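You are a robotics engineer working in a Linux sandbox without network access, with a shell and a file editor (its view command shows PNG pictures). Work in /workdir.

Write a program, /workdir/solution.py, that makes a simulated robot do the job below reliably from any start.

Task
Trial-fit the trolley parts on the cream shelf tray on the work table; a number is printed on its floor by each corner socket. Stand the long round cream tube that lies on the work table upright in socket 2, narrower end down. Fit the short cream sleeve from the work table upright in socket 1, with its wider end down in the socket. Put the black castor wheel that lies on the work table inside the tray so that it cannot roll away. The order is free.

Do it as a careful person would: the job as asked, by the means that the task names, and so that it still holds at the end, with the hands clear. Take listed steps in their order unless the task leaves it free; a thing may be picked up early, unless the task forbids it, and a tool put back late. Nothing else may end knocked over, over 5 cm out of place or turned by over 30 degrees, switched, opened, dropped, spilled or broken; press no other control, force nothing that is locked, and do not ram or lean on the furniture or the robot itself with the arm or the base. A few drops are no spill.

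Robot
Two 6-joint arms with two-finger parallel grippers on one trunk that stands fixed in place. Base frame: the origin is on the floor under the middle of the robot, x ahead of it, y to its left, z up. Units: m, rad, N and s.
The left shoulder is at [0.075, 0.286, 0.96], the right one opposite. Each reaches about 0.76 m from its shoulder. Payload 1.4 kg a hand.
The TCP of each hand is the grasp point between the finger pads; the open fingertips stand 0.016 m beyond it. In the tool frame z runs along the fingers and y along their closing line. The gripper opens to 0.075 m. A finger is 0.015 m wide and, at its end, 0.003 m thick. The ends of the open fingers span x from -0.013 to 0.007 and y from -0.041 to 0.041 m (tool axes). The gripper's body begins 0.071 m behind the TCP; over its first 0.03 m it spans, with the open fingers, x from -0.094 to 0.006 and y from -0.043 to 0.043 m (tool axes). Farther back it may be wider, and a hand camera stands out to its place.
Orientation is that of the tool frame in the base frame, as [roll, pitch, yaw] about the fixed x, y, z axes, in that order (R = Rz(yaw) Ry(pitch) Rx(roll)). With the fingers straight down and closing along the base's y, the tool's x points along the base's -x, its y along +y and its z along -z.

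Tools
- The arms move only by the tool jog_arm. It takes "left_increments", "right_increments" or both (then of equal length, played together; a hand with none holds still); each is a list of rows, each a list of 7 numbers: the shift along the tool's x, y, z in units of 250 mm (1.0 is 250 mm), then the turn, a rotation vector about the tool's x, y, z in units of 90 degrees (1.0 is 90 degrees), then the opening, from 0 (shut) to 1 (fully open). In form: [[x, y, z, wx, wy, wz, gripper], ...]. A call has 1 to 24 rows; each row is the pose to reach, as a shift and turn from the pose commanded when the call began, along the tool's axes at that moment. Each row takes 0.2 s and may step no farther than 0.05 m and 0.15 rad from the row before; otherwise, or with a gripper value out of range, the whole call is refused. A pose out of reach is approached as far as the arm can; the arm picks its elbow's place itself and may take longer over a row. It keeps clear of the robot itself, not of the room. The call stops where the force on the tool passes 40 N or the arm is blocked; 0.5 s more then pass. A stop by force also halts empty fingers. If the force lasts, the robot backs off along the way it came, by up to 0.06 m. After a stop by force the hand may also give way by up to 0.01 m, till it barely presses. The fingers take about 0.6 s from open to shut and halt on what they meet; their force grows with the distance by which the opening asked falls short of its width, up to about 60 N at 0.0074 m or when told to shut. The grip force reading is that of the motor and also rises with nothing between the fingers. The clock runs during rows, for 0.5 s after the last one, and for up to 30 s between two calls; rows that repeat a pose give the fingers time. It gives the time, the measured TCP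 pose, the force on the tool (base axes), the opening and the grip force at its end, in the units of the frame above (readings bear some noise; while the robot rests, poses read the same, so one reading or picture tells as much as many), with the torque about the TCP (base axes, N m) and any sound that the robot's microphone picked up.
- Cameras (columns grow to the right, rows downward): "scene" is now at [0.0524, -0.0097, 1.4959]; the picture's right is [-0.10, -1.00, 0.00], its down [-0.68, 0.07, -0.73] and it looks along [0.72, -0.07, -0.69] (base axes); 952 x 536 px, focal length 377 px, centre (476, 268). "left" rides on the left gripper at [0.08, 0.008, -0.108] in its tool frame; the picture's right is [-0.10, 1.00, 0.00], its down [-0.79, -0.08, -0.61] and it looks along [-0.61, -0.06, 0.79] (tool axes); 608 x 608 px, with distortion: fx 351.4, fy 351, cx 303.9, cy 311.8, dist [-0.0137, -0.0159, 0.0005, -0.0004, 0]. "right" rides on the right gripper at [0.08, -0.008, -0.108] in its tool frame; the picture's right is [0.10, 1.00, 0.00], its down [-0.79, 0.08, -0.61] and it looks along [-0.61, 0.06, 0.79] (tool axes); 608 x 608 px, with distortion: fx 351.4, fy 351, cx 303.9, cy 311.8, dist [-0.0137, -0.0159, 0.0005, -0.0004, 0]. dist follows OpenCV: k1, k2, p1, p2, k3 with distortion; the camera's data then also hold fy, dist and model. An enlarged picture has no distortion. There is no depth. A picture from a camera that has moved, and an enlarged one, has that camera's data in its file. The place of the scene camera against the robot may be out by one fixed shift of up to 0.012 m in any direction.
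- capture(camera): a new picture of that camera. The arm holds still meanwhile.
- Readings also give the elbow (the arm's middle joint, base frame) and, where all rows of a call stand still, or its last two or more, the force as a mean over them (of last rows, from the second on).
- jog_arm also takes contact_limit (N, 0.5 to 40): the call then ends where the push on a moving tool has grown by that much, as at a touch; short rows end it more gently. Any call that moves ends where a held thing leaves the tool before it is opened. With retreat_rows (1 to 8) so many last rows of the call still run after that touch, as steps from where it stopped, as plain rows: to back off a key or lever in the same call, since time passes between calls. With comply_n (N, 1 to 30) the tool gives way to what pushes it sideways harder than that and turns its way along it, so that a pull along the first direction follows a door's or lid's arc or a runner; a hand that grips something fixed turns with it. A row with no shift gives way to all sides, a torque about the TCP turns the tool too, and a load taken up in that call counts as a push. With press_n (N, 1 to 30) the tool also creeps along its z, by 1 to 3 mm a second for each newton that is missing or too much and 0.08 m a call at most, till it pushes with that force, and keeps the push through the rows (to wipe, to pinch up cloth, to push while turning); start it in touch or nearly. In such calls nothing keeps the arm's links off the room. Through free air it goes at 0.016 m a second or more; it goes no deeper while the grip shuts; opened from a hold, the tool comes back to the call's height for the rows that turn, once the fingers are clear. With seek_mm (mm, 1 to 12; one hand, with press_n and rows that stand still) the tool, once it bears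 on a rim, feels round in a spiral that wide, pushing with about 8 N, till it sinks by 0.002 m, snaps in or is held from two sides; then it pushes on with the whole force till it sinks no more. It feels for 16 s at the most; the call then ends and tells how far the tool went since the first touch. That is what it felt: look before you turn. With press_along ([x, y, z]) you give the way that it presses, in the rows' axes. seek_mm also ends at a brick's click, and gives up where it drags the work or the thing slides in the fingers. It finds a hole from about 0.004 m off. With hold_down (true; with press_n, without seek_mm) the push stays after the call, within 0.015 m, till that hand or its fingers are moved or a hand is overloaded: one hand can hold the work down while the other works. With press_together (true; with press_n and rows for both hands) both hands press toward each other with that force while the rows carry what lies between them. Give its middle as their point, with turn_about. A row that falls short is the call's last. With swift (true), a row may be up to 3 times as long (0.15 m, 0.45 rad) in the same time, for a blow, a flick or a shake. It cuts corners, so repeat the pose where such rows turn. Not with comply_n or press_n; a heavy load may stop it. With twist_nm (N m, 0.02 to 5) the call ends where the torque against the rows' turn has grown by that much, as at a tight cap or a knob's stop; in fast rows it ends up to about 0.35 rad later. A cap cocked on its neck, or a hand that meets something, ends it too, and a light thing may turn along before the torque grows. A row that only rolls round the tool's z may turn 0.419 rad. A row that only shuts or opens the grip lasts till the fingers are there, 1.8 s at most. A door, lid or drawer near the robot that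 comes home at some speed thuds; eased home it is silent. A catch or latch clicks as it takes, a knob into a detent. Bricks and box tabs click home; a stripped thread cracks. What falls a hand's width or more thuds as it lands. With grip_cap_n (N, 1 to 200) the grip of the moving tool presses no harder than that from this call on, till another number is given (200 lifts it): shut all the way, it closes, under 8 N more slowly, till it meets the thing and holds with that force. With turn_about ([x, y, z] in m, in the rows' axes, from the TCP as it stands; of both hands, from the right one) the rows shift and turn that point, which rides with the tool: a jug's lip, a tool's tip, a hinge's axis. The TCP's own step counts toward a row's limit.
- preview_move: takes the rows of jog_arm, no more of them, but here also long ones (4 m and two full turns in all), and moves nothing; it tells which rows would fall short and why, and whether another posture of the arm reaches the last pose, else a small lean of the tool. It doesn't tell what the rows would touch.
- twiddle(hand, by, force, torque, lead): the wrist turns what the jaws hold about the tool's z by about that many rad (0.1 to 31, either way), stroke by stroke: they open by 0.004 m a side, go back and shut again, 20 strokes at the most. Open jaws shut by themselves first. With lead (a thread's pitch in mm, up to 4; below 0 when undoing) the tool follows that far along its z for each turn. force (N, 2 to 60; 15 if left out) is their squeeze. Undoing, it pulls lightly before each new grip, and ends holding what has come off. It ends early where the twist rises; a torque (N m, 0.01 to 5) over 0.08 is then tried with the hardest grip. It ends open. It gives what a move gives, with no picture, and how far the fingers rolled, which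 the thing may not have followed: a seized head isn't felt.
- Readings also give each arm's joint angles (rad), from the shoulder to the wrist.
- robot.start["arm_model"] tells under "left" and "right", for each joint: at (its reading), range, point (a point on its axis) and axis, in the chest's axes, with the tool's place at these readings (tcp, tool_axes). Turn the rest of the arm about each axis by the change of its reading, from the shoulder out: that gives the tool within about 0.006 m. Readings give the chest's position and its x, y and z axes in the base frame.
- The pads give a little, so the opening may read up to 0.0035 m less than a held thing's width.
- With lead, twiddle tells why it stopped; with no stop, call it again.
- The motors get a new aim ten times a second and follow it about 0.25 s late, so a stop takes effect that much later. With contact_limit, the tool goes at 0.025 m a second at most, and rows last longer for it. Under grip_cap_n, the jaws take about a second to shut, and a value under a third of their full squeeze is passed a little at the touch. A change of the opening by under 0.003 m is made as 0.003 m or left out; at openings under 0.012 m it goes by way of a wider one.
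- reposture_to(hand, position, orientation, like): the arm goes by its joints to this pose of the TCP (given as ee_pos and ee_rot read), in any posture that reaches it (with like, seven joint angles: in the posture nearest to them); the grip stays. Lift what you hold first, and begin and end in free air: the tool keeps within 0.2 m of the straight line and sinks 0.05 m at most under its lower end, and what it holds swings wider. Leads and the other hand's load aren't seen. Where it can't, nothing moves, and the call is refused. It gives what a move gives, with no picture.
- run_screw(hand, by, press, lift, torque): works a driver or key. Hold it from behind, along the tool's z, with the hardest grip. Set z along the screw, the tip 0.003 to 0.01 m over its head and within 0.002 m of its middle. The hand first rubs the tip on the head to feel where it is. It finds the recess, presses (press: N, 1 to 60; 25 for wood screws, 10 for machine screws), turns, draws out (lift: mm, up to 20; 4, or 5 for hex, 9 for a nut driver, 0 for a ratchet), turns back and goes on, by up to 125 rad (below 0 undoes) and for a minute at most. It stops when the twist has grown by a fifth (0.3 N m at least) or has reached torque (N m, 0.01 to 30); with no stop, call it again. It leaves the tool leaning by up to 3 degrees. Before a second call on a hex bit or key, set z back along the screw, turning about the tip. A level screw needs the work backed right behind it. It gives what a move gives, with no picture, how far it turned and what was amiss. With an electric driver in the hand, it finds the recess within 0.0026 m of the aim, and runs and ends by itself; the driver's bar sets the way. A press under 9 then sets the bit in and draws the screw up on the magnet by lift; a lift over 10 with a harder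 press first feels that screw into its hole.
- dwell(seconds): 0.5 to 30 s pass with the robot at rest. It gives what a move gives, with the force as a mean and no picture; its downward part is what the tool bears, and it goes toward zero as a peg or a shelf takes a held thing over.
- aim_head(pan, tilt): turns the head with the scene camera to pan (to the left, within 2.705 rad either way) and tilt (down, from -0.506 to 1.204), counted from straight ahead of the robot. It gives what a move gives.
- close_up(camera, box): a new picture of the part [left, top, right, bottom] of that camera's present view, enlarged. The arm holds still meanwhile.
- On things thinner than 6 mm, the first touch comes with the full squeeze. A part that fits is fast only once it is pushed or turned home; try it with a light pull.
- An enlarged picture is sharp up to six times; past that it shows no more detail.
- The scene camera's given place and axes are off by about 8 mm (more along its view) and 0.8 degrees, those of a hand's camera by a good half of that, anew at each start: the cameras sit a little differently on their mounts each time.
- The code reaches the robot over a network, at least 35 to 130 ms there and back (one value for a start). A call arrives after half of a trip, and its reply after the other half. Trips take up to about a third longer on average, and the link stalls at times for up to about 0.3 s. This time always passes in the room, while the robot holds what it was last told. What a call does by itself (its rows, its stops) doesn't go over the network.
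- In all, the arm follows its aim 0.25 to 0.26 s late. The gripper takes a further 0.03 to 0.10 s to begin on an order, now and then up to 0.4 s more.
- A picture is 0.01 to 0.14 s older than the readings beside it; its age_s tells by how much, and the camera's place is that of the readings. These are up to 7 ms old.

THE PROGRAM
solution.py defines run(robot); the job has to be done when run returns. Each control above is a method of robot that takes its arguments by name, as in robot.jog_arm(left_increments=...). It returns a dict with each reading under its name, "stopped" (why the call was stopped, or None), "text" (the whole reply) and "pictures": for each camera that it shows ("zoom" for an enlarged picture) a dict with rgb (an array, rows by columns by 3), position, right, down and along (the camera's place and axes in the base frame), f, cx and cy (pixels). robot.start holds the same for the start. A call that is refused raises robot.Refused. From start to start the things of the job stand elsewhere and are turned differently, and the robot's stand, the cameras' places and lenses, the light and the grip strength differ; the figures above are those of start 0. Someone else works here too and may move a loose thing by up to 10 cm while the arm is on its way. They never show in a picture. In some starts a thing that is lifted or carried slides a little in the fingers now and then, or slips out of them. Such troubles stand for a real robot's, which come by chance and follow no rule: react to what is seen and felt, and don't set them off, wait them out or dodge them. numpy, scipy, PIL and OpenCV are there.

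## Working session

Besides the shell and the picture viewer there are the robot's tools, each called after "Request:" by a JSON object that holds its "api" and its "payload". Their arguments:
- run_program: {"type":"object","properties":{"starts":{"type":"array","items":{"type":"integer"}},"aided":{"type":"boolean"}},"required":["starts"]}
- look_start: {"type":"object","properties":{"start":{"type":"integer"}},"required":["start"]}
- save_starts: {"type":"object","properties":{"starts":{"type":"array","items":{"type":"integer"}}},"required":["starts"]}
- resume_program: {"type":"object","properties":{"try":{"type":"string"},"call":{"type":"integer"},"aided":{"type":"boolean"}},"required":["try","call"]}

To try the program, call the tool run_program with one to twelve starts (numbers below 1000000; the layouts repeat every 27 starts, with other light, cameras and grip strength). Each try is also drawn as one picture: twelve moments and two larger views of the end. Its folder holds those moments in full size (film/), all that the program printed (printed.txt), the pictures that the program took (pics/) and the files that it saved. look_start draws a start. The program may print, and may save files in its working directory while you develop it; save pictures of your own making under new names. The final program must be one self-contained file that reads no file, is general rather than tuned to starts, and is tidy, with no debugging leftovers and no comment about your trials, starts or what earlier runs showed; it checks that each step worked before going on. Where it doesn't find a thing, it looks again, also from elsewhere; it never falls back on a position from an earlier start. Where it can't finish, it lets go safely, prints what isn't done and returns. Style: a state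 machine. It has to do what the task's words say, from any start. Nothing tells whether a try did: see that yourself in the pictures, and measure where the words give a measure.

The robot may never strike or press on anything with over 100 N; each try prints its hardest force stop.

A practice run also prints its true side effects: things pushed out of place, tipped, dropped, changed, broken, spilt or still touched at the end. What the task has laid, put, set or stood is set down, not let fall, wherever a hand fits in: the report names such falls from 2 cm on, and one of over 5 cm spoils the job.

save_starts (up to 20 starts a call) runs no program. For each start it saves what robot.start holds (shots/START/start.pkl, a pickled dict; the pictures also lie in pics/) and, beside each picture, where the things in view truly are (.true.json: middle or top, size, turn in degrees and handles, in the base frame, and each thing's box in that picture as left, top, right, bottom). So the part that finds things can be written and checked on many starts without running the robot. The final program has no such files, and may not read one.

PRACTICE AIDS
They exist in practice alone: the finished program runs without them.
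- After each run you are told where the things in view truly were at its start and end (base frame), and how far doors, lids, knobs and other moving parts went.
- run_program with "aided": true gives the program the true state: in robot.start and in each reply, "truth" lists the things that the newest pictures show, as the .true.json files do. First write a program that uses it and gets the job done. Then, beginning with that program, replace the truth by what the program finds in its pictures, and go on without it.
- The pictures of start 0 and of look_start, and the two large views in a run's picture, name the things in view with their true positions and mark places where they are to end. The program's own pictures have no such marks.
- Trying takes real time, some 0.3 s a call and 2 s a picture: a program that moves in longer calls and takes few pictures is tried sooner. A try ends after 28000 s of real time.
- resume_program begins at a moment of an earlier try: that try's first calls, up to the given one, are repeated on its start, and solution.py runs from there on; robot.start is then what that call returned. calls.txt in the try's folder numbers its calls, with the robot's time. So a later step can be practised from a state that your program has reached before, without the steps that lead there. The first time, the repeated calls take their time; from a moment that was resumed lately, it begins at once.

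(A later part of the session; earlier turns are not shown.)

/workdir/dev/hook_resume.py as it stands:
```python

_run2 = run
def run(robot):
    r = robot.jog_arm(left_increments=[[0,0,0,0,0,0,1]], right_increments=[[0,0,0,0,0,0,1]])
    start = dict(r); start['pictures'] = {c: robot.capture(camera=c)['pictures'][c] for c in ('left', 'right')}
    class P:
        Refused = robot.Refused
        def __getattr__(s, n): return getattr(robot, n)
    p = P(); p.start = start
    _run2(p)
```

```bash
cd /workdir/dev; cat src/00_head.py src/50_plan.py src/60_arm.py
```

```text
"""Trial-fit the trolley parts on the shelf tray.

The head camera surveys the table before every step. The step is planned from that survey, and the
camera on the working hand guides each grasp and each fit. All things are found by fitting the
outlines of their shapes to edges in the pictures.
"""
import contextlib
import functools
import itertools
from dataclasses import dataclass, field, replace
from enum import Enum, auto

import cv2
import numpy as np
from scipy.optimize import least_squares
from scipy.spatial.transform import Rotation

TABLE = 0.76
FLOOR = TABLE + 0.011
RIM = TABLE + 0.045
SOCKET_DEPTH = 0.02
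SNUG_DEPTH = 0.016  # a tube slides in this far; the rest takes a firm push
UP = np.array([0.0, 0.0, 1.0])
FLAT = np.array([1.0, 1.0, 0.0])


def norm(v):
    return np.linalg.norm(v, axis=-1)


def unit(v):
    return v / np.maximum(norm(v), 1e-12)[..., None]


def turn_by(vector):
    vector = np.asarray(vector, float)
    return Rotation.from_rotvec(vector.reshape(-1, 3)).as_matrix().reshape(*vector.shape, 3)


def turn_about(axis, angle):
    """Rotation about the x (0), y (1) or z (2) axis; `angle` may be an array."""
    return turn_by(np.multiply.outer(angle, np.eye(3)[axis]))


def turn_vector(rotation):
    return Rotation.from_matrix(rotation).as_rotvec()


def angle_between(a, b):
    return np.arctan2(norm(np.cross(a, b)), a @ b)


def turn_onto(a, b):
    """The smallest rotation that takes direction a to direction b."""
    return turn_by(unit(np.cross(a, b) + np.cross(a, [6e-10, 8e-10, 0.0])) * angle_between(a, b))


def leaning(heading, lean):
    """A frame whose z leans from the vertical toward `heading`, with its x pointing downhill."""
    return turn_about(2, heading) @ turn_about(1, lean)


def circle(count):
    return np.arange(count) * 2 * np.pi / count


# ---------------------------------------------------------------- planning

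APPROACH = 0.08  # the hand comes and goes along its fingers over this length
LIFT = 0.08
TRAY_GAP = 0.06
NARROW_PLAY, PLAY, WIDE_PLAY = 0.014, 0.028, 0.04  # how much wider than a part the fingers open
STRADDLES = ((0, PLAY), (0, NARROW_PLAY), (0.25, PLAY), (-0.25, PLAY), (0.55, WIDE_PLAY), (-0.55, WIDE_PLAY))


def grasp_table(*rows):
    """Rows of: height on the part's axis, how far that lies beyond the TCP, tilt, cost, whether fit for the socket."""
    return np.array([(height, beyond, np.radians(tilt), cost, fits)
                     for height, beyond, tilts, cost, fits in rows for tilt in tilts])


GRASPS = {
    POST: grasp_table((0.064, 0, (66, 70), 0, True),
                      (0.08, 0, (66, 78, 90, 105, 120, 132, -66, -78, -90, -105), 0.5, False),
                      (0.15, 0, (66, 78, 90, 105, 120, 132, -66, -78, -90, -105, -120), 0.2, False),
                      (0.07, 0, (140,), 1.5, False), (0.045, 0, (120, 126, 132), 1.5, False),
                      (0.025, 0, (120, 126, -105), 2.5, False), (0.28, 0, (-50, -60), 2.5, False)),
    SLEEVE: grasp_table((0.047, 0.008, (35, 45), 0, True), (0.047, 0.008, (54,), 0.2, True),
                        (0.047, 0.008, (8, 22), 0.6, True), (0.047, 0.008, (61,), 1.5, False),
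                        (0.047, 0.008, (-15, -30, -42), 0.6, False),
                        (0.02, 0, (75, 90, 105, 120, 135, 170, -75, -90, -105, -120), 0.3, False),
                        (0.02, 0, (127, -45, -52, -62, -135), 0.8, False)),
    CASTOR: grasp_table((0, 0, (0, -15, 15), 0, True), (0, 0, (-30, 30), 0.3, True), (0, 0, (-45, 45, 55), 0.8, True)),
}


def grasp_gap(shape, play=PLAY):
    return min(2 * shape.radius + play, FULL_GAP)


@dataclass
class Move:
    """One grip, and where it takes the thing. `hold` is the tool's pose in the frame of that thing."""
    arm: int
    grasp: int
    gap: float
    part: Body
    target: Body
    hold_at_part: Body
    hold_at_target: Body
    fits: bool

    def undone(self):
        return replace(self, target=self.part, hold_at_target=self.hold_at_part, fits=False)


class Places:
    """Many places of one part, with the cost of holding it there by each arm in each grasp."""

    def __init__(self, shape, origins, headings, lean, obstacles, need, extra=0.0, upward=LIFT, spins=None,
                 twist=0.0, play=PLAY, failed=(), watched=True):
        self.shape, self.origins, self.gap = shape, np.reshape(origins, (-1, 3)), grasp_gap(shape, play)
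        self.frames = leaning(np.zeros(len(self.origins)) + headings, lean)
        if spins is None:
            spins = circle(24 if np.sin(lean) < 0.2 else 2)
        heights, beyond, tilts, costs, _ = GRASPS[shape].T
        self.hold_axes = turn_about(0, twist) @ pointing(spins, tilts[:, None])
        self.hold_points = heights[:, None, None] * UP - beyond[:, None, None] * self.hold_axes[..., 2]
        balls = hand_balls(self.gap)
        hand = placed(balls[:, :3], self.hold_points[:, 0], self.hold_axes[:, 0])
        clear = (shape.distance(hand) - balls[:, 3]).min(1) > 0.002
        axes = self.frames[:, None, None] @ self.hold_axes
        tcp = self.origins[:, None, None] + np.einsum("pij,gsj->pgsi", self.frames, self.hold_points)
        usable = np.nonzero((axes[..., 2, 2] < -0.3) & clear[:, None])
        cost = np.full((len(LINKAGES), *axes.shape[:3]), np.inf)
        for arm, linkage in enumerate(LINKAGES):
            cost[arm][usable] = strain(linkage, tcp[usable], axes[usable], self.gap, obstacles, need, upward)
        if watched:
            reached = np.isfinite(cost).any(0)
            cost[:, reached] += concealment(obstacles[0], tcp[reached], axes[reached])
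        for tool in failed:
            alike = np.abs(axes[..., 1] @ tool.rotation[:, 1]) * (axes[..., 2] @ tool.axis)
            cost += 1.5 * np.exp((alike - 1) / 0.08) * (norm(tcp - tool.origin) < 0.02)
        self.spin = cost.argmin(3).transpose(1, 0, 2)
        self.cost = cost.min(3).transpose(1, 0, 2) + costs + np.reshape(extra, (-1, 1, 1))

    def body(self, index):
        return Body(self.shape, self.origins[index], self.frames[index])

    def hold(self, index, arm, grasp):
        spin = self.spin[index, arm, grasp]
        return pose(self.hold_points[grasp, spin], self.hold_axes[grasp, spin])


def strain(linkage, tcp, axes, gap, obstacles, need, upward):
    """Cost of working at each tool pose; infinite where slack or room fall short of `need`."""
    cost = np.full(len(tcp), np.inf)
    joints, slack = linkage.solve(tcp, axes)
    index = np.flatnonzero(slack > need)
    tcp, axes, joints, slack = tcp[index], axes[index], joints[index], slack[index]
    back = tcp - APPROACH * axes[..., 2]
    nearby = np.minimum(linkage.solve(back, axes)[1], linkage.solve(tcp + upward * UP, axes)[1])
    slack = np.minimum(slack, nearby + 0.008)
    room = np.min([hand_room(point, axes, gap, obstacles) for point in (tcp, (2 * tcp + back) / 3, back)], 0)
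    awkward = 0.2 * (joints[:, 4] - np.pi / 2) ** 2 + 0.05 * joints[:, 5] ** 2 + 3 * axes[:, 2, 1] ** 2
    value = 0.015 / np.maximum(slack, 1e-3) + np.exp(-np.minimum(room, 0.05) / 0.008) + awkward
    cost[index] = np.where((slack > need) & (room > need - 0.014), value, np.inf)
    return cost


def concealment(tray, tcp, axes):
    """Cost of the tray or the stand hiding from the hand's camera the grasp point, or the ground under it."""
    to_ground, to_tcp = (room_around(np.linspace(point, tcp + axes @ HAND_CAMERA, 12), [tray], 0).min(0, initial=1)
                         for point in (at_height(tcp[:, :2], FLOOR + 0.005), tcp))
    return (to_ground < 0) + 6 * np.clip(2 - to_tcp / 0.008, 0, 1)


class Planner:
    """Finds how to bring a part to its goal, setting it down on the way where one grasp or arm can't do it."""
    NEED, NEED_AHEAD, NEED_AT_WORST = 0.016, 0.024, 0.008
    EXTRA_MOVE = 3.5

    def __init__(self, scene, failed=()):
        self.scene, self.failed = scene, failed

    def free(self):
        """For each cell of the grid, how far the bare table stretches around it."""
        return cv2.distanceTransform(self.scene.bare.astype(np.uint8), cv2.DIST_L2, 5) * CELL

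    def resting_places(self, shape, lean, final=False):
        """Places on the table and the tray's floor where the part has room to lie; `final` ones are in the tray."""
        spots = np.array(list(itertools.product(np.arange(0.18, 0.75, 0.035), np.arange(-0.63, 0.64, 0.035))))
        headings = circle(24 if shape is POST else 12 if lean > 0.1 else 1)
        spots, headings = np.repeat(spots, len(headings), 0), np.tile(headings, len(spots))
        tray, origins = self.scene.tray, at_height(spots, rest_height(shape, lean))
        origins[:, 2] += ground_under(tray, origins)
        balls = placed(shape.spine, origins, leaning(headings, lean))
        outline = Tray().outline(tray.local(balls))
        others = self.scene.others(shape)
        around = [np.abs(outline - Tray.WALL) - 0.02, room_around(balls, []), on_grid(self.free, balls) - 0.02]
        around += [body.clearance(balls) for body in others[1:]]
        room = np.min(around, 0).min(1) - shape.radius - shape.bulge
        keep = (room > 0.012) & ((outline[:, 0] < 0) | (not final))
        extra = 2 * np.exp(-room / 0.015) + 1.5 * norm(origins - self.scene.parts[shape].origin)
        if final:
            extra += sum(np.exp(-norm(origins - self.scene.socket(n).origin) / 0.1) for n in SOCKET_NUMBER.values())
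        if shape is SLEEVE and lean > 0:
            extra += 2
        return Places(shape, origins[keep], headings[keep], lean, others, self.NEED_AHEAD, extra[keep],
                      watched=not final)

    def starts(self, shape, need, twist=0.0, play=PLAY):
        """The part where it is. The castor is taken beside its stem: by the tread, or by the faces if on its wheels."""
        part = self.scene.parts[shape]
        heading, lean, spins = part.heading, part.lean, None
        if shape is CASTOR and (lean > 0.2 or need >= self.NEED):
            aside = [0, -0.3, 0.3]
            if lean > 1.1:
                heading, lean = heading + np.pi / 2, 0
            elif lean < 0.2 or need < self.NEED:
                aside += [-0.6, 0.6]
            spins = np.add.outer([0, np.pi], aside).ravel()
        return Places(shape, part.origin, heading, lean, self.scene.others(shape), need, upward=LIFT / 2, spins=spins,
                      twist=twist, play=play, failed=self.failed)

    def goals(self, shape, need):
        """Where the part is to end."""
        if shape is CASTOR:
            return self.resting_places(shape, 0, True)
        seat = seated(shape, self.scene.socket(SOCKET_NUMBER[shape])).origin
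        places = Places(shape, seat, 0, 0, self.scene.others(shape), need, upward=0.06)
        places.cost += np.where(GRASPS[shape][:, -1] > 0, 0, np.inf)
        return places

    def stages(self, shape):
        leans = {POST: (np.pi / 2,), SLEEVE: (0, np.pi / 2), CASTOR: (0,)}[shape]
        return [self.resting_places(shape, lean) for lean in leans]

    def in_reach(self, shape, need=NEED):
        """Whether a tube's socket can be reached, and the tube itself if it has come to lie in the tray."""
        if not np.isfinite(self.goals(shape, need).cost).any():
            return False
        rides = self.scene.rides(self.scene.parts[shape])
        return not rides or np.isfinite(self.starts(shape, self.NEED_AT_WORST, play=NARROW_PLAY).cost).any()

    def targets(self, shape):
        """Where a move may end, each with the cost of getting to the goal from there in up to two more moves."""
        goals, stages = self.goals(shape, self.NEED), self.stages(shape)
        targets = [(goals, goals.cost)]
        for _ in range(2):
            onward = self.EXTRA_MOVE + np.min([cost.min(0, initial=np.inf) for _, cost in targets], 0)
            targets[1:] = [(stage, stage.cost + (stage.cost + onward).min((1, 2), keepdims=True)) for stage in stages]
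        return targets

    def next_move(self, shape):
        """The first move of the easiest sequence that brings the part to its goal, or None.

        A lying tube that leaves no better way is taken with the fingers less wide, or with the hand twisted.
        """
        lies = shape is not CASTOR and abs(self.scene.parts[shape].axis[2]) < 0.5
        starts = [self.starts(shape, need, *straddle) for straddle in (STRADDLES if lies else STRADDLES[:1])
                  for need in (self.NEED, self.NEED_AT_WORST)]
        targets = self.targets(shape)
        totals = np.array([[here.cost[0] + cost.min(0, initial=np.inf) + 3 * rank for _, cost in targets]
                           for rank, here in enumerate(starts)])
        if not np.isfinite(totals).any():
            return None
        rank, group, arm, grasp = np.unravel_index(totals.argmin(), totals.shape)
        here, (places, cost) = starts[rank], targets[group]
        index = cost[:, arm, grasp].argmin()
        return Move(arm, grasp, here.gap, here.body(0), places.body(index), here.hold(0, arm, grasp),
                    places.hold(index, arm, grasp), group == 0 and shape is not CASTOR)

    def put_aside(self, move):
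        """The same move, but ending at the best place where the part can be set down; None if there is none."""
        options = [(cost, index, places) for places in self.stages(move.part.shape)
                   for index, cost in enumerate(places.cost[:, move.arm, move.grasp]) if np.isfinite(cost)]
        if not options:
            return None
        _, index, places = min(options, key=lambda option: option[0])
        return replace(move, target=places.body(index), fits=False,
                       hold_at_target=places.hold(index, move.arm, move.grasp))

    def tray_room(self, tray, berth):
        """Clearance of the tray at some place from the robot's stand and, less `berth`, from the parts beside it."""
        gaps = [tray.shape.outline(tray.local(body.world(body.shape.spine))).min() - body.shape.radius - berth
                for body in self.scene.parts.values() if not self.scene.rides(body)]
        return np.array([room_around(tray.world(Tray.WALLS), []).min(), *gaps]) - Tray.BOSS

    def slide_into_reach(self, shapes):
        """The least slide of the tray after which these tubes, or else the first of them, can be fitted; or None."""
        tray, options = self.scene.tray, []
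        for x, y, turn in itertools.product(np.arange(-20, 9) * 0.01, np.arange(-4, 5) * 0.03, np.arange(-4, 5) * 0.15):
            target = tray.moved([x, y, 0], turn_about(2, turn))
            not_bare = on_grid(self.free, target.world(Tray.WALLS)) < Tray.BOSS
            options.append((np.hypot(x, y) + 0.45 * abs(turn) + 0.003 * not_bare.sum(), target))
        options.sort(key=lambda option: option[0])
        for wanted, spare, most_cost in ((shapes, 0.018, 0.15), (shapes[:1], 0.018, 0.2), (shapes[:1], 0.01, 0.3),
                                         (shapes[:1], 0.002, np.inf)):
            for cost, target in options:
                after = Planner(self.scene.with_tray_at(target))
< truncated lines 303-342 >
...# an upward force on the hand that is more than the joints' friction


class Trouble(Exception):
    """A step didn't go as planned."""


class Blocked(Trouble):
    """Something stopped the arm."""


class Arm:
    """One arm. Its hand is turned from its readings by `skew`, which is learnt from things of known direction."""

    def __init__(self, robot, linkage):
        self.robot, self.linkage, self.name = robot, linkage, linkage.name
        self.readings = robot.start
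        self.skew = np.eye(3)
        self.opening = self.width
        self.held = None  # the part in the fingers, in the tool frame
        self.height_error = 0.0  # how much higher than the survey the readings had it when it was picked up
        picture = robot.start["pictures"][self.name]
        self.camera = View(picture).camera.inside(self.reading)
        self.calibrated, self.last_view = False, None
        self.calibrate(picture)

    @property
    def width(self):
        return self.readings[f"{self.name}_width"]

    @property
    def bears(self):
        return self.readings[f"{self.name}_contact_force"][2] > BEARING

    @property
    def reading(self):
        turn = Rotation.from_euler("xyz", self.readings[f"{self.name}_ee_rot"])
        return pose(self.readings[f"{self.name}_ee_pos"], turn.as_matrix())

    @property
    def tool(self):
        return pose(np.zeros(3), self.skew).carried_by(self.reading)

    def as_read(self, tool):
        return pose(tool.origin, tool.rotation @ self.skew.T)

    def slack(self, tool):
        return self.linkage.solve(tool.origin, self.as_read(tool).rotation)[1]

    def calibrate(self, picture):
        """Find the camera's true place on the hand from the outline of the open fingers."""
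        view = View(picture)
        view.shift_frame(view.camera, self.camera)
        guesses = [Body(Fingers(self.width), d * view.axes[2], np.eye(3)) for d in (0, -0.007, 0.007, -0.014, 0.014)]
        fingers = best_of([locate([view], guesses, 0.018, 0.006, 0.006, tries=3, grain=0.001)], 0.65)
        if fingers:
            self.camera, self.calibrated = self.camera.inside(fingers), True
        log("calib", self.name, fingers and (mm(fingers.origin), round(fingers.quality, 2)))  #DBG

    def follow(self, poses):
        """Pass through poses, given as the readings would show them."""
        start = self.reading
        grip = float(np.clip(self.opening / FULL_GAP, 0, 1))
        for first in range(0, len(poses), 24):
            steps = [place.inside(start) for place in poses[first:first + 24]]
            rows = [[*(step.origin / 0.25).tolist(), *(turn_vector(step.rotation) * 2 / np.pi).tolist(), grip]
                    for step in steps]
            self.readings = self.robot.jog_arm(**{f"{self.name}_increments": rows})
            log("   jog", len(rows), mm(poses[first + len(steps) - 1].origin - start.origin), "miss", mm(self.reading.origin - poses[first + len(steps) - 1].origin), self.readings[self.name + "_contact_force"], lvl=2)  #DBG
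            if self.held and self.width < self.held.shape.radius:
                shape, self.held = self.held.shape, None
                raise Trouble(f"the {shape.name} left the fingers")
            if self.readings["stopped"]:
                raise Blocked(f"the {self.name} arm was stopped: {self.readings['stopped']}")
            start = poses[first + len(steps) - 1]
            if "out of reach" in self.readings["text"]: log("SHORT", self.readings["text"].split("out of reach")[1][:200].split("\n")[0])  #DBG
            if norm(self.reading.origin - start.origin) > 0.05:
                raise Trouble(f"the {self.name} hand fell short of its way")

    def line_to(self, end, pace=0.012):
        start = self.reading
        count = int(max(norm(end.origin - start.origin) / pace, norm(start.turn_to(end)) / 0.06)) + 1
        return [start.toward(end, share) for share in (*(np.arange(1, count + 1) / count), 1.0)]

    def glide(self, tool, pace=0.012):
        """Go straight to a pose and come to rest."""
        self.follow(self.line_to(self.as_read(tool), pace))

    def come_down(self, tool, beyond=0.0):
        """Reach a pose, or go `beyond` it, in one descent, which takes up the joints' friction alike each time."""
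        goal = self.as_read(tool)
        joints = self.linkage.solve(goal.origin, goal.rotation)[0]
        raised = np.clip(joints + RUN_UP, JOINT_LOW + 0.03, JOINT_HIGH - 0.03)
        top, *descent = self.linkage.poses(np.linspace(raised, joints, 10))
        depths = [*np.linspace(0, beyond, round(beyond / 0.005) + 1)[1:], beyond]
        self.follow(self.line_to(top) + descent + [goal.moved(-depth * UP) for depth in depths])

    def lower(self, depth, most_lag):
        """Go down by `depth`, or until the hand lags too far behind its orders. Returns that lag."""
        top, gone, lag = self.tool.origin[2], 0.0, 0.0
        while gone < depth - 0.0025 and lag < most_lag:
            step, before = min(depth - gone, 0.008), gone
            self.shift(-step * UP, 0.003)
            gone = top - self.tool.origin[2]
            lag = max(lag + step - (gone - before), 0)
            log("   lower", mm([depth, gone, lag]), lvl=2)  #DBG
        return lag

    def press(self, force):
        """Push straight down and ease off. Each joint is sent as far past its place as that force bends it back."""
        here = self.reading
        joints = self.linkage.solve(here.origin, here.rotation)[0]
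        levers = (self.linkage.forward(joints + 1e-5 * np.eye(6))[0] - here.origin)[:, 2] / 1e-5
        shares = np.concatenate([np.arange(1, 11) / 10, [1, 1, 1], np.arange(9, -1, -1) / 10, [0]])
        way = self.linkage.poses(joints - shares[:, None] * force * levers / JOINT_STIFFNESS)
        self.follow(way[:-2] + [place.moved(-0.004 * UP) for place in way[-2:]])

    def settle(self, tool, within=0.003):
        """Glide to a pose and make up for what the soft joints leave. Corrections that only press are taken back."""
        self.glide(tool)
        misses = [tool.origin - self.tool.origin]
        while norm(misses[-1]) > within and len(misses) < 3 and not self.bears:
            self.glide(tool)
            misses.append(tool.origin - self.tool.origin)
        if len(misses) == 3 and norm(misses[2] - misses[0]) < 0.3 * norm(misses[0]):
            self.shift(-misses[0] - misses[1])

    def drag(self, tool):
        """Pull what is gripped to a pose against its friction, and ease off so that the hand won't spring on."""
        lead = np.zeros(3)
        for _ in range(3):
            self.glide(tool, 0.005)
            lead += tool.origin - self.tool.origin
            if norm(tool.origin - self.tool.origin) < 0.004:
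                break
        self.shift(-unit(lead) * min(0.8 * norm(lead), 0.04))

    def shift(self, by, pace=0.012):
        self.glide(self.tool.moved(by), pace)

    def lift(self, height):
        """Raise the hand, taking it away from a near stand and drawing it in where the arm's reach would run out."""
        top, away = self.tool.moved(height * UP), np.clip(0.06 - BEAM.distance(self.tool.origin), 0, 0.04)
        if away > 0:
            self.shift([away, 0, away / 2])
        inward = unit((self.linkage.base - top.origin) * FLAT) * np.clip(0.02 - self.slack(top), 0, 0.03)
        self.glide(top.moved(inward + [away, 0, 0]))

    def withdraw(self):
        """Take the open hand back the way it came, and then up as the joints allow."""
        self.shift(-0.025 * self.tool.axis)
        ways_out = [self.tool.moved(0.04 * (UP - share * self.tool.axis)) for share in (1, 0.5, 0)]
        self.glide(max(ways_out, key=lambda tool: min(self.slack(tool), LEAST_SLACK)))

    def room_at(self, tool, obstacles):
        joints = self.linkage.solve(tool.origin, tool.rotation)[0]
        return arm_room(self.linkage, joints, self.width, obstacles, self.held)

    def travel(self, tool, obstacles):
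        held = self.held and self.held.carried_by(pose(np.zeros(3), self.skew))
        if held:
            obstacles = [body.moved(max(self.height_error, 0) * UP) for body in obstacles]
        way = route(self.linkage, self.reading, self.as_read(tool), max(self.width, self.opening), obstacles, held)
        if way is None:
            raise Trouble(f"the {self.name} arm has no clear way")
        log("  way", mm([p.origin[2] for p in way[::4]]), "height error", mm(self.height_error), lvl=2) if held else None  #DBG
        self.follow(way)

    def set_opening(self, opening):
        self.opening = opening
        self.follow([self.reading])

    def look(self):
        picture = self.robot.capture(camera=self.name)["pictures"][self.name]
        if not self.calibrated and self.opening > 0:
            self.calibrate(picture)
        self.last_view = HandView(picture, self.camera, self.width)
        return self.last_view

    def look_closely(self, view, place):
        """An enlarged picture around a place in the base frame."""
        point = self.tool.local(place)
        half = 0.03 * view.pixels_per_metre(point)
        middle = np.clip(view.project(point), half, view.size - half - 1)
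        reply = self.robot.close_up(camera=self.name, box=[int(v) for v in (*(middle - half), *(middle + half))])
        return HandView(reply["pictures"]["zoom"], self.camera, self.width)

    def sight(self, view, body, reach, blockers=(), close=None):
        """Find a thing whose direction is known near where it is expected, and learn the skew from it."""
        tool = self.tool
        expected = body.inside(tool)
        blockers = [self.held] * bool(self.held) + [other.inside(tool) for other in blockers]
        angles, tries = ((0, -0.08, 0.08), 12) if reach > 0.02 else ((0,), 3)
        across = np.linalg.svd(expected.axis[None])[2][1:]
        turns = [turn_by(np.array(pair) @ across) for pair in itertools.product(angles, repeat=2)]
        about = expected.world(np.clip(expected.local(np.zeros(3))[2], 0, getattr(body.shape, "length", 0)) * UP)
        guesses = [expected.moved(depth * reach * unit(about - view.eye), turn, about)
                   for turn in turns for depth in (0, -0.25, 0.25, -0.5, 0.5)]
        found = locate([view], guesses, reach, 0.01, 0.06, blockers, tries)
        if found and body.shape is POST:
            found = with_foot_fitted(view, found, blockers)
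        snap(view, [found], blockers)  #DBG
        log("  sight", type(body.shape).__name__, found and (round(found.quality, 2), mm(found.origin - expected.origin), deg(np.cross(expected.axis, found.axis))))  #DBG
        if not found or found.quality < SEEN - 0.05:
            return None
        if close:
            found = sharpened([close], found, blockers)
            snap(close, [found], blockers)  #DBG
        skew = self.skew @ turn_onto(found.axis, expected.axis)
        if norm(turn_vector(skew)) > MOST_SKEW:
            return None
        if body.shape is not CASTOR:
            self.skew = skew
        return Body(body.shape, self.tool.world(found.origin), body.rotation, found.support)

    def sight_wall(self, wall):
        """Find the tray's wall under the fingers, and learn from it how far the hand is turned about them."""
        view, expected = self.look(), wall.inside(self.tool)
        guesses = [expected.moved([0, aside, 0], turn_about(2, angle))
                   for aside in np.arange(-4, 5) * 0.008 for angle in np.arange(-5, 6) * 0.03]
        found = best_of([locate([view], guesses, 0.005, (0.003, 0.01, 0.003), (0.003, 0.003, 0.05))], SURE)
        snap(view, [found])  #DBG
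        if found:
            self.skew = self.skew @ turn_onto(found.axis, expected.axis)
        return found and found.carried_by(self.tool)

    def check_held(self, view, blockers=(), close=None):
        """Measure how a tube sits in the fingers, searching widely if it has slid. False if it can't be made out."""
        blockers = [other.inside(self.tool) for other in blockers]
        slack = (0.005, 0.002, 0.005), (0.02, 0.06, 0.02)
        found = fit([view], self.held, *slack, blockers, WINDOWS[2:])
        if found.quality < SURE:
            guesses = [self.held.moved(0, turn_about(1, turn), np.zeros(3)) for turn in np.arange(-6, 7) * 0.07]
            found = best_of([found, locate([view], guesses, 0.03, *slack, blockers)])
        snap(view, [found], blockers)  #DBG
        log("  held", found and (round(found.quality, 2), mm(found.origin), deg(np.cross(self.held.axis, found.axis))), self.width)  #DBG
        if not found or found.quality < SEEN:
            return False
        self.held = sharpened([close, view], found, blockers) if close else found
        return True

    def barely_holds(self):
        """Whether the long tube has slid so far out that the fingertips hardly reach past its axis."""
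        outward = unit(np.cross(self.held.axis, [0, 1, 0]))
        reach = ((Fingers.OUTLINE - self.held.origin) @ outward * np.sign(outward[2])).max()
        return self.held.shape is POST and reach < 0.005

    def share_in_view(self, body, tool):
        """How much of a thing's outline the camera would see from a tool pose, even if it lay a little elsewhere."""
        view, near = self.last_view, body.inside(tool)
        shifts = 0.012 * np.vstack([np.eye(3), -np.eye(3)])
        return np.mean([len(visible_edges(view, near.moved(shift), [self.held])[0]) for shift in shifts])

    def depth_in(self, socket):
        """How deep the held tube is seen to stand in its socket, or None if that can't be made out."""
        view = self.look()
        close = self.look_closely(view, socket.origin)
        near = socket.inside(self.tool)
        _dump(view, close, near, self.held, true_depth(self.held.shape))  #DBG
        upright = self.held.moved(0, turn_onto(self.held.axis, near.axis), np.zeros(3))
        self.held = fit([close, view], upright, 0.002, 0.003, [near], WINDOWS[1:3] + FINE_WINDOWS)
        rotation = turn_onto(near.axis, self.held.axis) @ near.rotation
        depths = np.arange(0.008, 0.022, 0.001)
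        guesses = [Body(socket.shape, self.held.world(depth * UP), rotation) for depth in depths]
        found = best_of((fit([close], guess, 0.001, 0.03, [self.held], FINE_WINDOWS) for guess in guesses), 0.3)
        snap(close, [found], [self.held])  #DBG
        log("  depth", found and (round(found.quality, 2), mm(self.held.local(found.origin))), "by readings", mm(self.held.local(near.origin)), "true", true_depth(self.held.shape))  #DBG
        mouth = found and self.held.local(found.origin)
        return mouth[2] if found and norm(mouth[:2]) < 0.003 else None

    def pose_for(self, target, hold):
        """The tool pose near `hold` on the target that puts the held part on the target."""
        axes = hold.carried_by(target).rotation
        axes = turn_onto(axes @ self.held.axis, target.axis) @ axes
        return pose(target.origin - axes @ self.held.origin, axes)
```

```bash
cd /workdir/dev; cat src/70_job.py
```

```text
# ---------------------------------------------------------------- the job

ORDER = (CASTOR, SLEEVE, POST)
HEAD_POSES = ((0.0, 0.92), (0.45, 1.05), (-0.45, 1.05), (0.0, 1.15))
SWINGS = (1.8, 0.9, 0.0)  # an arm rests at the first, and its camera searches from all
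LOW_LIFT = 0.045  # the castor is carried low, since it would roll far from a fall
HOVER = 0.009  # a tube is lined up at this height over its socket
ENTRY_SHORT, ENTRY_LEANS = 0.002, (0.06, 0.04, 0.02, 0.0)
PUSHES = (22, 25, 28, 30)
MAX_ROUNDS = 36


class State(Enum):
    SURVEY = auto()
    SEARCH = auto()
    CHOOSE = auto()
    SLIDE_TRAY = auto()
    PICK = auto()
    CARRY_TO_SOCKET = auto()
    LINE_UP = auto()
    ENTER = auto()
    PUSH_HOME = auto()
    SET_DOWN = auto()
    RELEASE = auto()
    RECOVER = auto()
    FINISH = auto()
    END = auto()


class Job:
    """The state machine. Each state is a method that returns the next state."""

    def __init__(self, robot):
        self.robot = robot
        self.arms = [Arm(robot, linkage) for linkage in LINKAGES]
        self.surveyor = Surveyor(robot)
        self.arm = self.scene = self.move = self.socket = self.troubled = None
        self.tray_home = None  # where the tray stood before the robot shifted it
        self.expected = {}  # where each part was last seen or put
        self.placed = set()  # the parts that were set down at their goals or pushed home
        self.failed_grasps = []
        self.attempts = dict.fromkeys(ORDER, 0)
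        self.rounds = self.entries = self.slides_back = 0

    def run(self):
        state = State.SURVEY
        while state is not State.END:
            log("==", state.name)  #DBG
            try:
                state = getattr(self, state.name.lower())()
            except (Trouble, self.robot.Refused) as trouble:
                print(f"{state.name.lower()}: {trouble}")
                log("TROUBLE", trouble)  #DBG
                self.troubled = state
                self.rounds += 1
                state = State.RECOVER if self.rounds < MAX_ROUNDS + 6 or self.arm.held else State.FINISH

    def obstacles(self, shape=None):
        if not self.scene:
            return [Body(Tray(), np.array([0.6, 0.0, RIM]), np.eye(3))]
        return [self.scene.tray] + [body for key, body in self.expected.items() if key is not shape]

    def is_at_goal(self, shape):
        part = self.scene.parts.get(shape)
        if not part:
            return False
        if shape is CASTOR:
            return Tray().outline(self.scene.tray.local(part.origin)) < -0.02 and part.origin[2] < FLOOR + 0.04
        off = part.origin - self.scene.socket(SOCKET_NUMBER[shape]).origin
        return norm(off[:2]) < 0.012 and off[2] < -0.006 and part.lean < 0.2

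    def is_done(self, shape):
        return shape in self.placed and self.is_at_goal(shape)

    def swing(self, arm, swing):
        self.arm, perch = arm, arm.linkage.perch(swing)
        if norm(arm.reading.origin - perch.origin) > 0.05:
            arm.travel(perch, self.obstacles())

    def survey(self):
        """Swing the arms aside and find everything, from further head poses if need be."""
        self.rounds += 1
        for arm in self.arms:
            self.swing(arm, SWINGS[0])
        last = self.scene and replace(self.scene, parts=self.expected)
        found, scene = {}, None
        for pan, tilt in HEAD_POSES:
            scene = self.surveyor.survey(pan, tilt, last) or scene
            found = {**scene.parts, **found} if scene else found
            if len(found) == len(ORDER):
                break
        if not scene:
            return State.FINISH
        if not last:
            self.tray_home = scene.tray
        elif norm(scene.tray.origin - last.tray.origin) > 0.04:
            self.tray_home = self.tray_home.inside(last.tray).carried_by(scene.tray)  # someone else moved it
        self.scene = replace(scene, parts=found)
        self.expected = {**{shape: last.with_tray_at(scene.tray).parts[shape] for shape in self.placed}, **found}
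        report(self)  #DBG
        return State.CHOOSE if len(found) == len(ORDER) else State.SEARCH

    def search(self):
        """Look from elsewhere, with the hands' cameras, for what the head didn't find."""
        for arm in self.arms:
            arm.skew = np.eye(3)
        for swing, arm in itertools.product(SWINGS, self.arms):
            if len(self.scene.parts) < len(ORDER):
                with contextlib.suppress(Trouble):
                    self.swing(arm, swing)
                    self.scene.parts = self.surveyor.search(arm, self.scene)
                    self.expected.update(self.scene.parts)
                self.swing(arm, SWINGS[0])
        report(self)  #DBG
        if len(self.scene.parts) < len(ORDER) and self.surveyor.refuted:
            self.surveyor.refuted = []  # nothing better has turned up, so they get another chance
            return State.SURVEY
        return State.CHOOSE

    def choose(self):
        """Take the next part that can be moved. The tray is slid into reach where need be, and back in the end."""
        planner = Planner(self.scene, self.failed_grasps)
        waiting = [shape for shape in ORDER if shape in self.scene.parts and not self.is_done(shape)]
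        waiting.sort(key=lambda shape: self.attempts[shape] // 6)
        for shape in waiting if self.rounds < MAX_ROUNDS else []:
            tubes = [shape] + [other for other in waiting if other not in (shape, CASTOR)]
            slide = shape is not CASTOR and not planner.in_reach(shape) and planner.slide_into_reach(tubes)
            self.move, state = (slide, State.SLIDE_TRAY) if slide else (planner.next_move(shape), State.PICK)
            if self.move:
                self.arm = self.arms[self.move.arm]
                self.attempts[shape] += 1
                log("move", shape.name, state.name, self.arm.name, GRASPS[shape][self.move.grasp].round(2), mm(self.move.target.origin), deg(self.move.part.turn_to(self.move.target)), self.move.fits)  #DBG
                return state
        tray, home = self.scene.tray, self.tray_home
        if self.slides_back < 3 and (norm(tray.origin - home.origin) > 0.03 or norm(tray.turn_to(home)) > 0.2):
            self.slides_back += 1
            targets = [tray.toward(home, share) for share in (1, 0.7, 0.4)]
            moves = (planner.slide_to(target) for target in targets if planner.can_slide(target, 0.005))
            self.move = next(filter(None, moves), None)
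            if self.move:
                self.arm = self.arms[self.move.arm]
                return State.SLIDE_TRAY
        return State.FINISH

    def slide_tray(self):
        """Pinch a wall of the tray squarely and slide it over the table."""
        arm, tray = self.arm, self.scene.tray
        pinch = self.move.hold_at_part.carried_by(tray)
        log("slide", arm.name, mm(self.move.target.origin - tray.origin), deg(tray.turn_to(self.move.target)), "at", mm(pinch.origin))  #DBG
        self.failed_grasps.append(pinch)
        arm.opening, arm.skew = TRAY_GAP, np.eye(3)
        arm.travel(pinch.moved(0.06 * UP), self.obstacles())
        arm.settle(pinch.moved(0.035 * UP))
        outward = unit(pinch.rotation[:, 1] * FLAT)
        outward *= np.sign(outward @ (pinch.origin - tray.origin))
        wall = arm.sight_wall(Body(Wall(), pinch.origin, np.column_stack([UP, outward, np.cross(UP, outward)])))
        log("  wall", wall and (round(wall.quality, 2), mm(wall.origin - pinch.origin)), "skew", deg(turn_vector(arm.skew)))  #DBG
        if not wall:
            raise Trouble("the tray's wall isn't where it was seen")
        pinch = pinch.moved((wall.origin - pinch.origin) @ outward * outward)
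        arm.settle(pinch)
        arm.set_opening(0.0)
        log("  pinched", arm.width, mm(arm.tool.origin - pinch.origin))  #DBG
        if not 0.01 < arm.width < 0.026:
            raise Trouble("the fingers missed the tray's wall")
        goal = arm.tool.inside(tray).carried_by(self.move.target)
        self.scene = self.scene.with_tray_at(self.move.target)
        self.expected.update(self.scene.parts)
        arm.drag(goal)
        log("  left", mm(goal.origin - arm.tool.origin), deg(arm.tool.turn_to(goal)), arm.readings[arm.name + "_contact_force"])  #DBG
        if norm(goal.origin - arm.tool.origin) < 0.015:
            self.failed_grasps.pop()
        arm.set_opening(TRAY_GAP)
        arm.shift(0.06 * UP)
        return State.SURVEY

    def approach(self, grasp):
        """Close in on the part under the hand's camera. Returns how far it lies from where the survey had it."""
        arm, shape, tray = self.arm, self.move.part.shape, self.scene.tray
        surveyed, error, reach = self.scene.parts[shape], np.zeros(3), 0.04
        arm.travel(grasp.moved(-APPROACH * grasp.axis), self.obstacles())
        for standoff in (APPROACH, 0.035, 0.0):
            within = 0.003 + 0.1 * standoff
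            for attempt in range(3):
                if standoff < APPROACH or attempt:
                    arm.settle(grasp.moved(error - standoff * grasp.axis), within)
                part = arm.sight(arm.look(), surveyed.moved(error), reach, [tray.moved(error), BEAM])
                if not part or norm(part.origin - surveyed.origin) > 0.05:
                    self.surveyor.refuted.append(surveyed)
                    raise Trouble(f"the {shape.name} isn't where it was seen")
                shift = part.origin - surveyed.origin - error
                if shape is POST and not shows_foot(part):
                    shift -= (shift @ surveyed.axis) * surveyed.axis
                error, reach = error + shift, 0.015
                off = norm(grasp.origin + error - standoff * grasp.axis - arm.tool.origin)
                log("  off", standoff, mm(grasp.moved(error - standoff * grasp.axis).inside(arm.tool).origin), deg(arm.tool.turn_to(grasp)))  #DBG
                if off < within * (1 + attempt / 2) or arm.bears:
                    break
            if off > within + 0.005:
                raise Trouble(f"the hand doesn't get to the {shape.name}")
        return error

    def pick(self):
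        """Grip the part and lift it, unless it stands in its socket and only needs the push."""
        arm, shape = self.arm, self.move.part.shape
        arm.opening = self.move.gap
        grasp = self.move.hold_at_part.carried_by(self.move.part)
        self.placed.discard(shape)
        self.failed_grasps.append(grasp)
        balls = hand_balls(arm.opening)
        lowest = (grasp.world(balls[:, :3])[:, 2] - balls[:, 3]).min()
        error = self.approach(grasp.moved(max(ground_under(self.scene.tray, grasp.origin) + 0.004 - lowest, 0) * UP))
        before = self.move.part.moved(error).inside(arm.tool)
        arm.set_opening(0.0)
        if not 2 * shape.radius - 0.011 < arm.width < 2 * shape.radius + 0.007:
            raise Trouble(f"the fingers missed the {shape.name}")
        middle, squared = before.world(self.move.hold_at_part.origin), turn_onto(before.axis, before.axis * [1, 0, 1])
        arm.held = before.moved(-middle * [0, 1, 0], squared, middle)  # the fingers centre it and turn it square
        arm.height_error = error[2]
        self.expected.pop(shape)
        if shape is not CASTOR and self.is_at_goal(shape):
            self.socket = self.scene.socket(SOCKET_NUMBER[shape]).moved(error)
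            return State.PUSH_HOME
        has_room = arm.room_at(arm.tool.moved(LOW_LIFT * UP), self.obstacles()) > 0.03
        arm.lift(LOW_LIFT if shape is CASTOR and has_room else LIFT)
        self.failed_grasps.pop()
        if shape is not CASTOR and arm.check_held(arm.look()) and arm.barely_holds():
            print(f"pick: the {shape.name} has slid to the fingertips")
            self.move = self.move.undone()
        return State.CARRY_TO_SOCKET if self.move.fits else State.SET_DOWN

    def over_socket(self, height, back=0.0):
        tool = self.arm.pose_for(seated(self.arm.held.shape, self.socket, -height), self.move.hold_at_target)
        return tool.moved(-back * unit(tool.axis * FLAT))

    def foot_from_socket(self):
        return self.arm.held.carried_by(self.arm.tool).origin - self.socket.origin

    def is_in_socket(self):
        foot = self.foot_from_socket()
        return foot[2] < -0.005 and norm(foot[:2]) < 0.015

    def outward(self):
        return unit((self.socket.origin - self.arm.linkage.base) * FLAT)

    def entry_pose(self, height):
        """The tube leans away from the shoulder with its foot a little short, since a push slides the foot outward."""
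        outward, foot = self.outward(), self.socket.origin + height * UP
        tools = [self.over_socket(height).moved(-ENTRY_SHORT * outward, turn_by(lean * np.cross(UP, outward)), foot)
                 for lean in ENTRY_LEANS]
        return next((tool for tool in tools if self.arm.slack(tool.moved(0.03 * UP)) > LEAST_SLACK), tools[-1])

    def measure(self, reach):
        """See the tube and its socket in one picture."""
        arm, view = self.arm, self.arm.look()
        shape, skew = arm.held.shape, arm.skew
        close = arm.look_closely(view, self.socket.origin + HOVER / 2 * UP) if reach < 0.02 else None
        if not arm.check_held(view, [self.socket], close):
            raise Trouble(f"the {shape.name} can't be made out in the fingers")
        socket = arm.sight(view, self.socket, reach, close=close) or close and arm.sight(view, self.socket, 0.04)
        if not socket or norm(socket.origin - self.scene.socket(SOCKET_NUMBER[shape]).origin) > 0.05:
            arm.skew = skew
            raise Trouble("the socket isn't where it was seen")
        self.socket = socket
        log("  miss rtz", mm(np.array([self.outward(), np.cross(UP, self.outward()), UP]) @ self.foot_from_socket()), deg(np.cross(UP, arm.held.carried_by(arm.tool).axis)), "skew", deg(turn_vector(arm.skew)), arm.readings[arm.name + "_contact_force"])  #DBG

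    def carry_to_socket(self):
        """Bring the tube upright before its socket and find that with the hand's camera."""
        arm, shape = self.arm, self.arm.held.shape
        self.socket, self.entries = self.scene.socket(SOCKET_NUMBER[shape]), 0
        self.check_hold()
        spots = [self.over_socket(height, back) for height in (0.032, 0.042) for back in (0, 0.025, 0.05)]
        log("  spots", [(round(arm.share_in_view(self.socket, tool)), round(1000 * arm.slack(tool.moved(0.018 * UP)))) for tool in spots])  #DBG
        spot = max(spots, key=lambda tool: (min(arm.slack(tool.moved(0.018 * UP)), LEAST_SLACK),
                                            arm.share_in_view(self.socket, tool)))
        arm.travel(spot.moved(0.018 * UP), self.obstacles(shape))
        arm.settle(spot, 0.006)
        try:
            self.measure(0.04)
        except Trouble:  # the tube's foot may be hiding the socket
            arm.settle(spot.moved(0.012 * UP), 0.004)
            self.measure(0.04)
        return State.LINE_UP

    def check_hold(self):
        """The tube may have slid in the fingers, so that the hand couldn't take it all the way in."""
        arm, shape = self.arm, self.arm.held.shape
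        socket = self.scene.socket(SOCKET_NUMBER[shape])
        tool = arm.pose_for(seated(shape, socket), self.move.hold_at_target)
        room = hand_room(tool.origin, tool.rotation, arm.width, self.obstacles(shape))
        log("  hold", mm([arm.slack(tool), room]), mm(tool.origin - socket.origin))  #DBG
        if arm.slack(tool) < 0.008 or room < -0.003 or tool.origin[2] > RIM + 0.06 or arm.barely_holds():
            raise Trouble(f"the {shape.name} doesn't sit right in the fingers")

    def line_up(self):
        """Come down over the socket again and again, until the tube ends up where it is meant to."""
        for attempt in range(8):
            self.arm.come_down(self.entry_pose(HOVER if attempt else 2 * HOVER))
            self.measure(0.012)
            miss = self.foot_from_socket() + ENTRY_SHORT * self.outward()
            along, across = miss @ self.outward(), miss @ np.cross(UP, self.outward())
            if attempt and max(abs(across), abs(along) / 3, abs(miss[2] - HOVER) / 4) < 0.0005 + 0.00015 * attempt:
                break
        self.check_hold()
        return State.ENTER

    def enter(self):
        """Lower the tube into the socket and set it upright there; if it stays on the rim, line it up anew."""
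        arm = self.arm
        arm.come_down(self.entry_pose(HOVER), HOVER + SNUG_DEPTH + 0.002)
        log("  entered rtz", mm(np.array([self.outward(), np.cross(UP, self.outward()), UP]) @ self.foot_from_socket()), true_depth(arm.held.shape), arm.readings[arm.name + "_contact_force"])  #DBG
        if not self.is_in_socket():
            arm.lower(self.foot_from_socket()[2] + SNUG_DEPTH, 0.005)
            log("  entered rtz", mm(np.array([self.outward(), np.cross(UP, self.outward()), UP]) @ self.foot_from_socket()), true_depth(arm.held.shape), arm.readings[arm.name + "_contact_force"])  #DBG
        if self.is_in_socket():
            arm.glide(self.over_socket(-SNUG_DEPTH - 0.002), 0.003)
            log("  upright rtz", mm(np.array([self.outward(), np.cross(UP, self.outward()), UP]) @ self.foot_from_socket()), true_depth(arm.held.shape), arm.readings[arm.name + "_contact_force"])  #DBG
            return State.PUSH_HOME
        self.entries += 1
        if self.entries > 5:
            raise Trouble(f"the {arm.held.shape.name} doesn't go into its socket")
        arm.lift(0.03)
        return State.LINE_UP

    def push_home(self):
        """Push the tube down, harder each time, until it is seen at the bottom of the socket."""
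        arm, shape, before = self.arm, self.arm.held.shape, 0.0
        arm.depth_in(self.socket)  #DBG
        for force in PUSHES:
            was = arm.tool  #DBG
            with contextlib.suppress(Blocked):
                arm.press(force)
            log("  pushed", force, mm(arm.tool.origin - was.origin), deg(turn_vector(arm.tool.rotation @ was.rotation.T)), arm.readings[arm.name + "_contact_force"])  #DBG
            depth = arm.depth_in(self.socket) or -self.foot_from_socket()[2] - 0.001
            if depth > SOCKET_DEPTH - 0.0005 or SOCKET_DEPTH - 0.0015 < depth < before + 0.0003:
                break
            before = depth
        else:
            print(f"The {shape.name} is {depth * 1000:.0f} mm deep in its socket and goes no further.")
        self.placed.add(shape)
        return State.RELEASE

    def set_down(self):
        """Lower the part until the ground has taken it."""
        arm, shape = self.arm, self.arm.held.shape
        target = self.move.target.moved(arm.height_error * UP)
        arm.travel(arm.pose_for(target, self.move.hold_at_target).moved(LIFT * UP), self.obstacles(shape))
        if shape is not CASTOR:
            arm.check_held(arm.look())
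        down = arm.pose_for(target, self.move.hold_at_target)
        arm.come_down(down.moved(0.015 * UP))
        log("  above", mm(arm.tool.origin - down.origin), arm.readings[arm.name + "_contact_force"])  #DBG
        lag = arm.lower(arm.tool.origin[2] - down.origin[2] + 0.007, 0.012)
        arm.shift(lag * UP)
        log("  down", mm(arm.tool.origin - down.origin), arm.readings[arm.name + "_contact_force"])  #DBG
        if shape is CASTOR:
            self.placed.add(shape)
        return State.RELEASE

    def release(self):
        arm = self.arm
        shape, arm.held = arm.held.shape, None
        self.expected[shape] = self.move.target
        arm.look()  #DBG
        log("  release", shape.name, true_of(shape))  #DBG
        arm.set_opening(grasp_gap(shape))
        arm.look()  #DBG
        log("  released", true_of(shape))  #DBG
        arm.shift(-APPROACH * arm.tool.axis)
        return State.SURVEY

    def recover(self):
        """Set down what is still held, or leave it in its socket; else open the hand and take it out of the way."""
        arm = self.arm
        if not arm.held:
            arm.skew = np.eye(3)
            arm.set_opening(max(arm.opening, 0.06))
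            if arm.tool.origin[2] < RIM + 0.08:
                with contextlib.suppress(Trouble):
                    arm.withdraw()
            return State.SURVEY
        if self.troubled in (State.ENTER, State.PUSH_HOME) and self.is_in_socket():
            return State.RELEASE
        if self.troubled in (State.SET_DOWN, State.RECOVER):
            with contextlib.suppress(Blocked, self.robot.Refused):
                lag = arm.lower(arm.tool.origin[2] - TABLE, 0.02)
                arm.shift(lag * UP)
            return State.RELEASE
        arm.lift(0.05)
        self.move = Planner(self.scene).put_aside(self.move) or self.move.undone()
        return State.SET_DOWN

    def finish(self):
        if not self.scene:
            print("Not done: the tray wasn't found.")
            return State.END
        undone = [shape.name for shape in ORDER if not self.is_done(shape)]
        print(f"Not done: {', '.join(undone)}." if undone else "All three parts are in place.")
        return State.END


def run(robot):
    Job(robot).run()
```

```bash
cd /workdir; sed -n 225,275p dev/src/50_plan.py; sed -n 1,14p dev/src/60_arm.py; sed -n 50,70p runs/042_start1025/calls.txt | cut -c1-200; dev/build.sh; cat dev/hook_resume.py >> solution.py
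```

```text
    def slide_into_reach(self, shapes):
        """The least slide of the tray after which these tubes, or else the first of them, can be fitted; or None."""
        tray, options = self.scene.tray, []
        for x, y, turn in itertools.product(np.arange(-20, 9) * 0.01, np.arange(-4, 5) * 0.03, np.arange(-4, 5) * 0.15):
            target = tray.moved([x, y, 0], turn_about(2, turn))
            not_bare = on_grid(self.free, target.world(Tray.WALLS)) < Tray.BOSS
            options.append((np.hypot(x, y) + 0.45 * abs(turn) + 0.003 * not_bare.sum(), target))
        options.sort(key=lambda option: option[0])
        for wanted, spare, most_cost in ((shapes, 0.018, 0.15), (shapes[:1], 0.018, 0.2), (shapes[:1], 0.01, 0.3),
                                         (shapes[:1], 0.002, np.inf)):
            for cost, target in options:
                after = Planner(self.scene.with_tray_at(target))
                if (cost < most_cost and self.can_slide(target, min(2 * spare, 0.02))
                        and all(after.in_reach(shape, self.NEED + spare) for shape in wanted)):
                    move = self.slide_to(target)
                    if move:
                        return move
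        return None

    def can_slide(self, target, berth):
        """Whether the tray keeps clear on its way, or at least comes no nearer to what it is too near to."""
        now, *later = (self.tray_room(self.scene.tray.toward(target, share), berth) for share in (0, 0.5, 1))
        return np.all(np.array(later) > np.minimum(now, 0) - 0.001)

    def slide_to(self, target):
        """The move that slides the tray to a place by one of its walls, or None."""
        tray, holds, costs = self.scene.tray, [], []
        for normal, side, along, flip, tilt, lean in itertools.product(
                (0, 1), (-1, 1), (0, -0.05, 0.05, -0.1, 0.1), (0, np.pi), (0, -0.3, 0.3), (0, -0.2, 0.2)):
            place = side * (Tray.CORNERS[2, normal] + Tray.WALL) * np.eye(3)[normal] + along * np.eye(3)[1 - normal]
            along_wall = pointing((1 - normal) * np.pi / 2 + flip, tilt)
            holds.append(pose(place - 0.007 * UP, along_wall @ turn_about(0, lean)))
            off_line = norm(np.cross(tray.rotation @ place, unit(target.origin - tray.origin)))
            costs.append(12 * off_line + abs(tilt) + 3 * abs(lean))
        costs = np.tile(costs, (len(LINKAGES), 1))
        for scene in (self.scene, self.scene.with_tray_at(target)):
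            tcp = scene.tray.world(np.array([hold.origin for hold in holds]))
            axes = scene.tray.rotation @ np.array([hold.rotation for hold in holds])
            obstacles = [scene.tray.moved(-UP), *scene.parts.values()]
            costs += [strain(linkage, tcp, axes, TRAY_GAP, obstacles, self.NEED_AHEAD, 0.06) for linkage in LINKAGES]
            costs += sum(3 * np.exp(-norm(tcp - tool.origin) / 0.05) for tool in self.failed)
        arm, index = np.unravel_index(costs.argmin(), costs.shape)
        move = Move(arm, 0, TRAY_GAP, tray, target, holds[index], holds[index], False)
        return move if np.isfinite(costs.min()) else None


# ---------------------------------------------------------------- moving and looking with one arm

MOST_SKEW = 0.22
RUN_UP = np.array([0, -0.08, -0.07, 0.15, 0, 0])  # joint offsets that raise the hand by more than friction holds back
LEAST_SLACK = 0.014
BEARING = 8.0  # an upward force on the hand that is more than the joints' friction


class Trouble(Exception):
    """A step didn't go as planned."""


class Blocked(Trouble):
    """Something stopped the arm."""
50 113.6 s jog_arm
51 113.7 s capture
52 115.4 s jog_arm
53 115.5 s capture
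54 117.2 s jog_arm
55 118.3 s jog_arm
56 118.4 s capture
57 119.4 s jog_arm
58 121.8 s jog_arm
59 127.3 s jog_arm
60 132.7 s jog_arm
61 136.5 s jog_arm
62 137.6 s aim_head
63 137.7 s capture
64 139.1 s close_up
65 139.2 s close_up
66 139.3 s close_up
67 139.5 s close_up
68 140.1 s close_up
69 140.7 s close_up
70 140.8 s close_up
2077 ../solution.py
```

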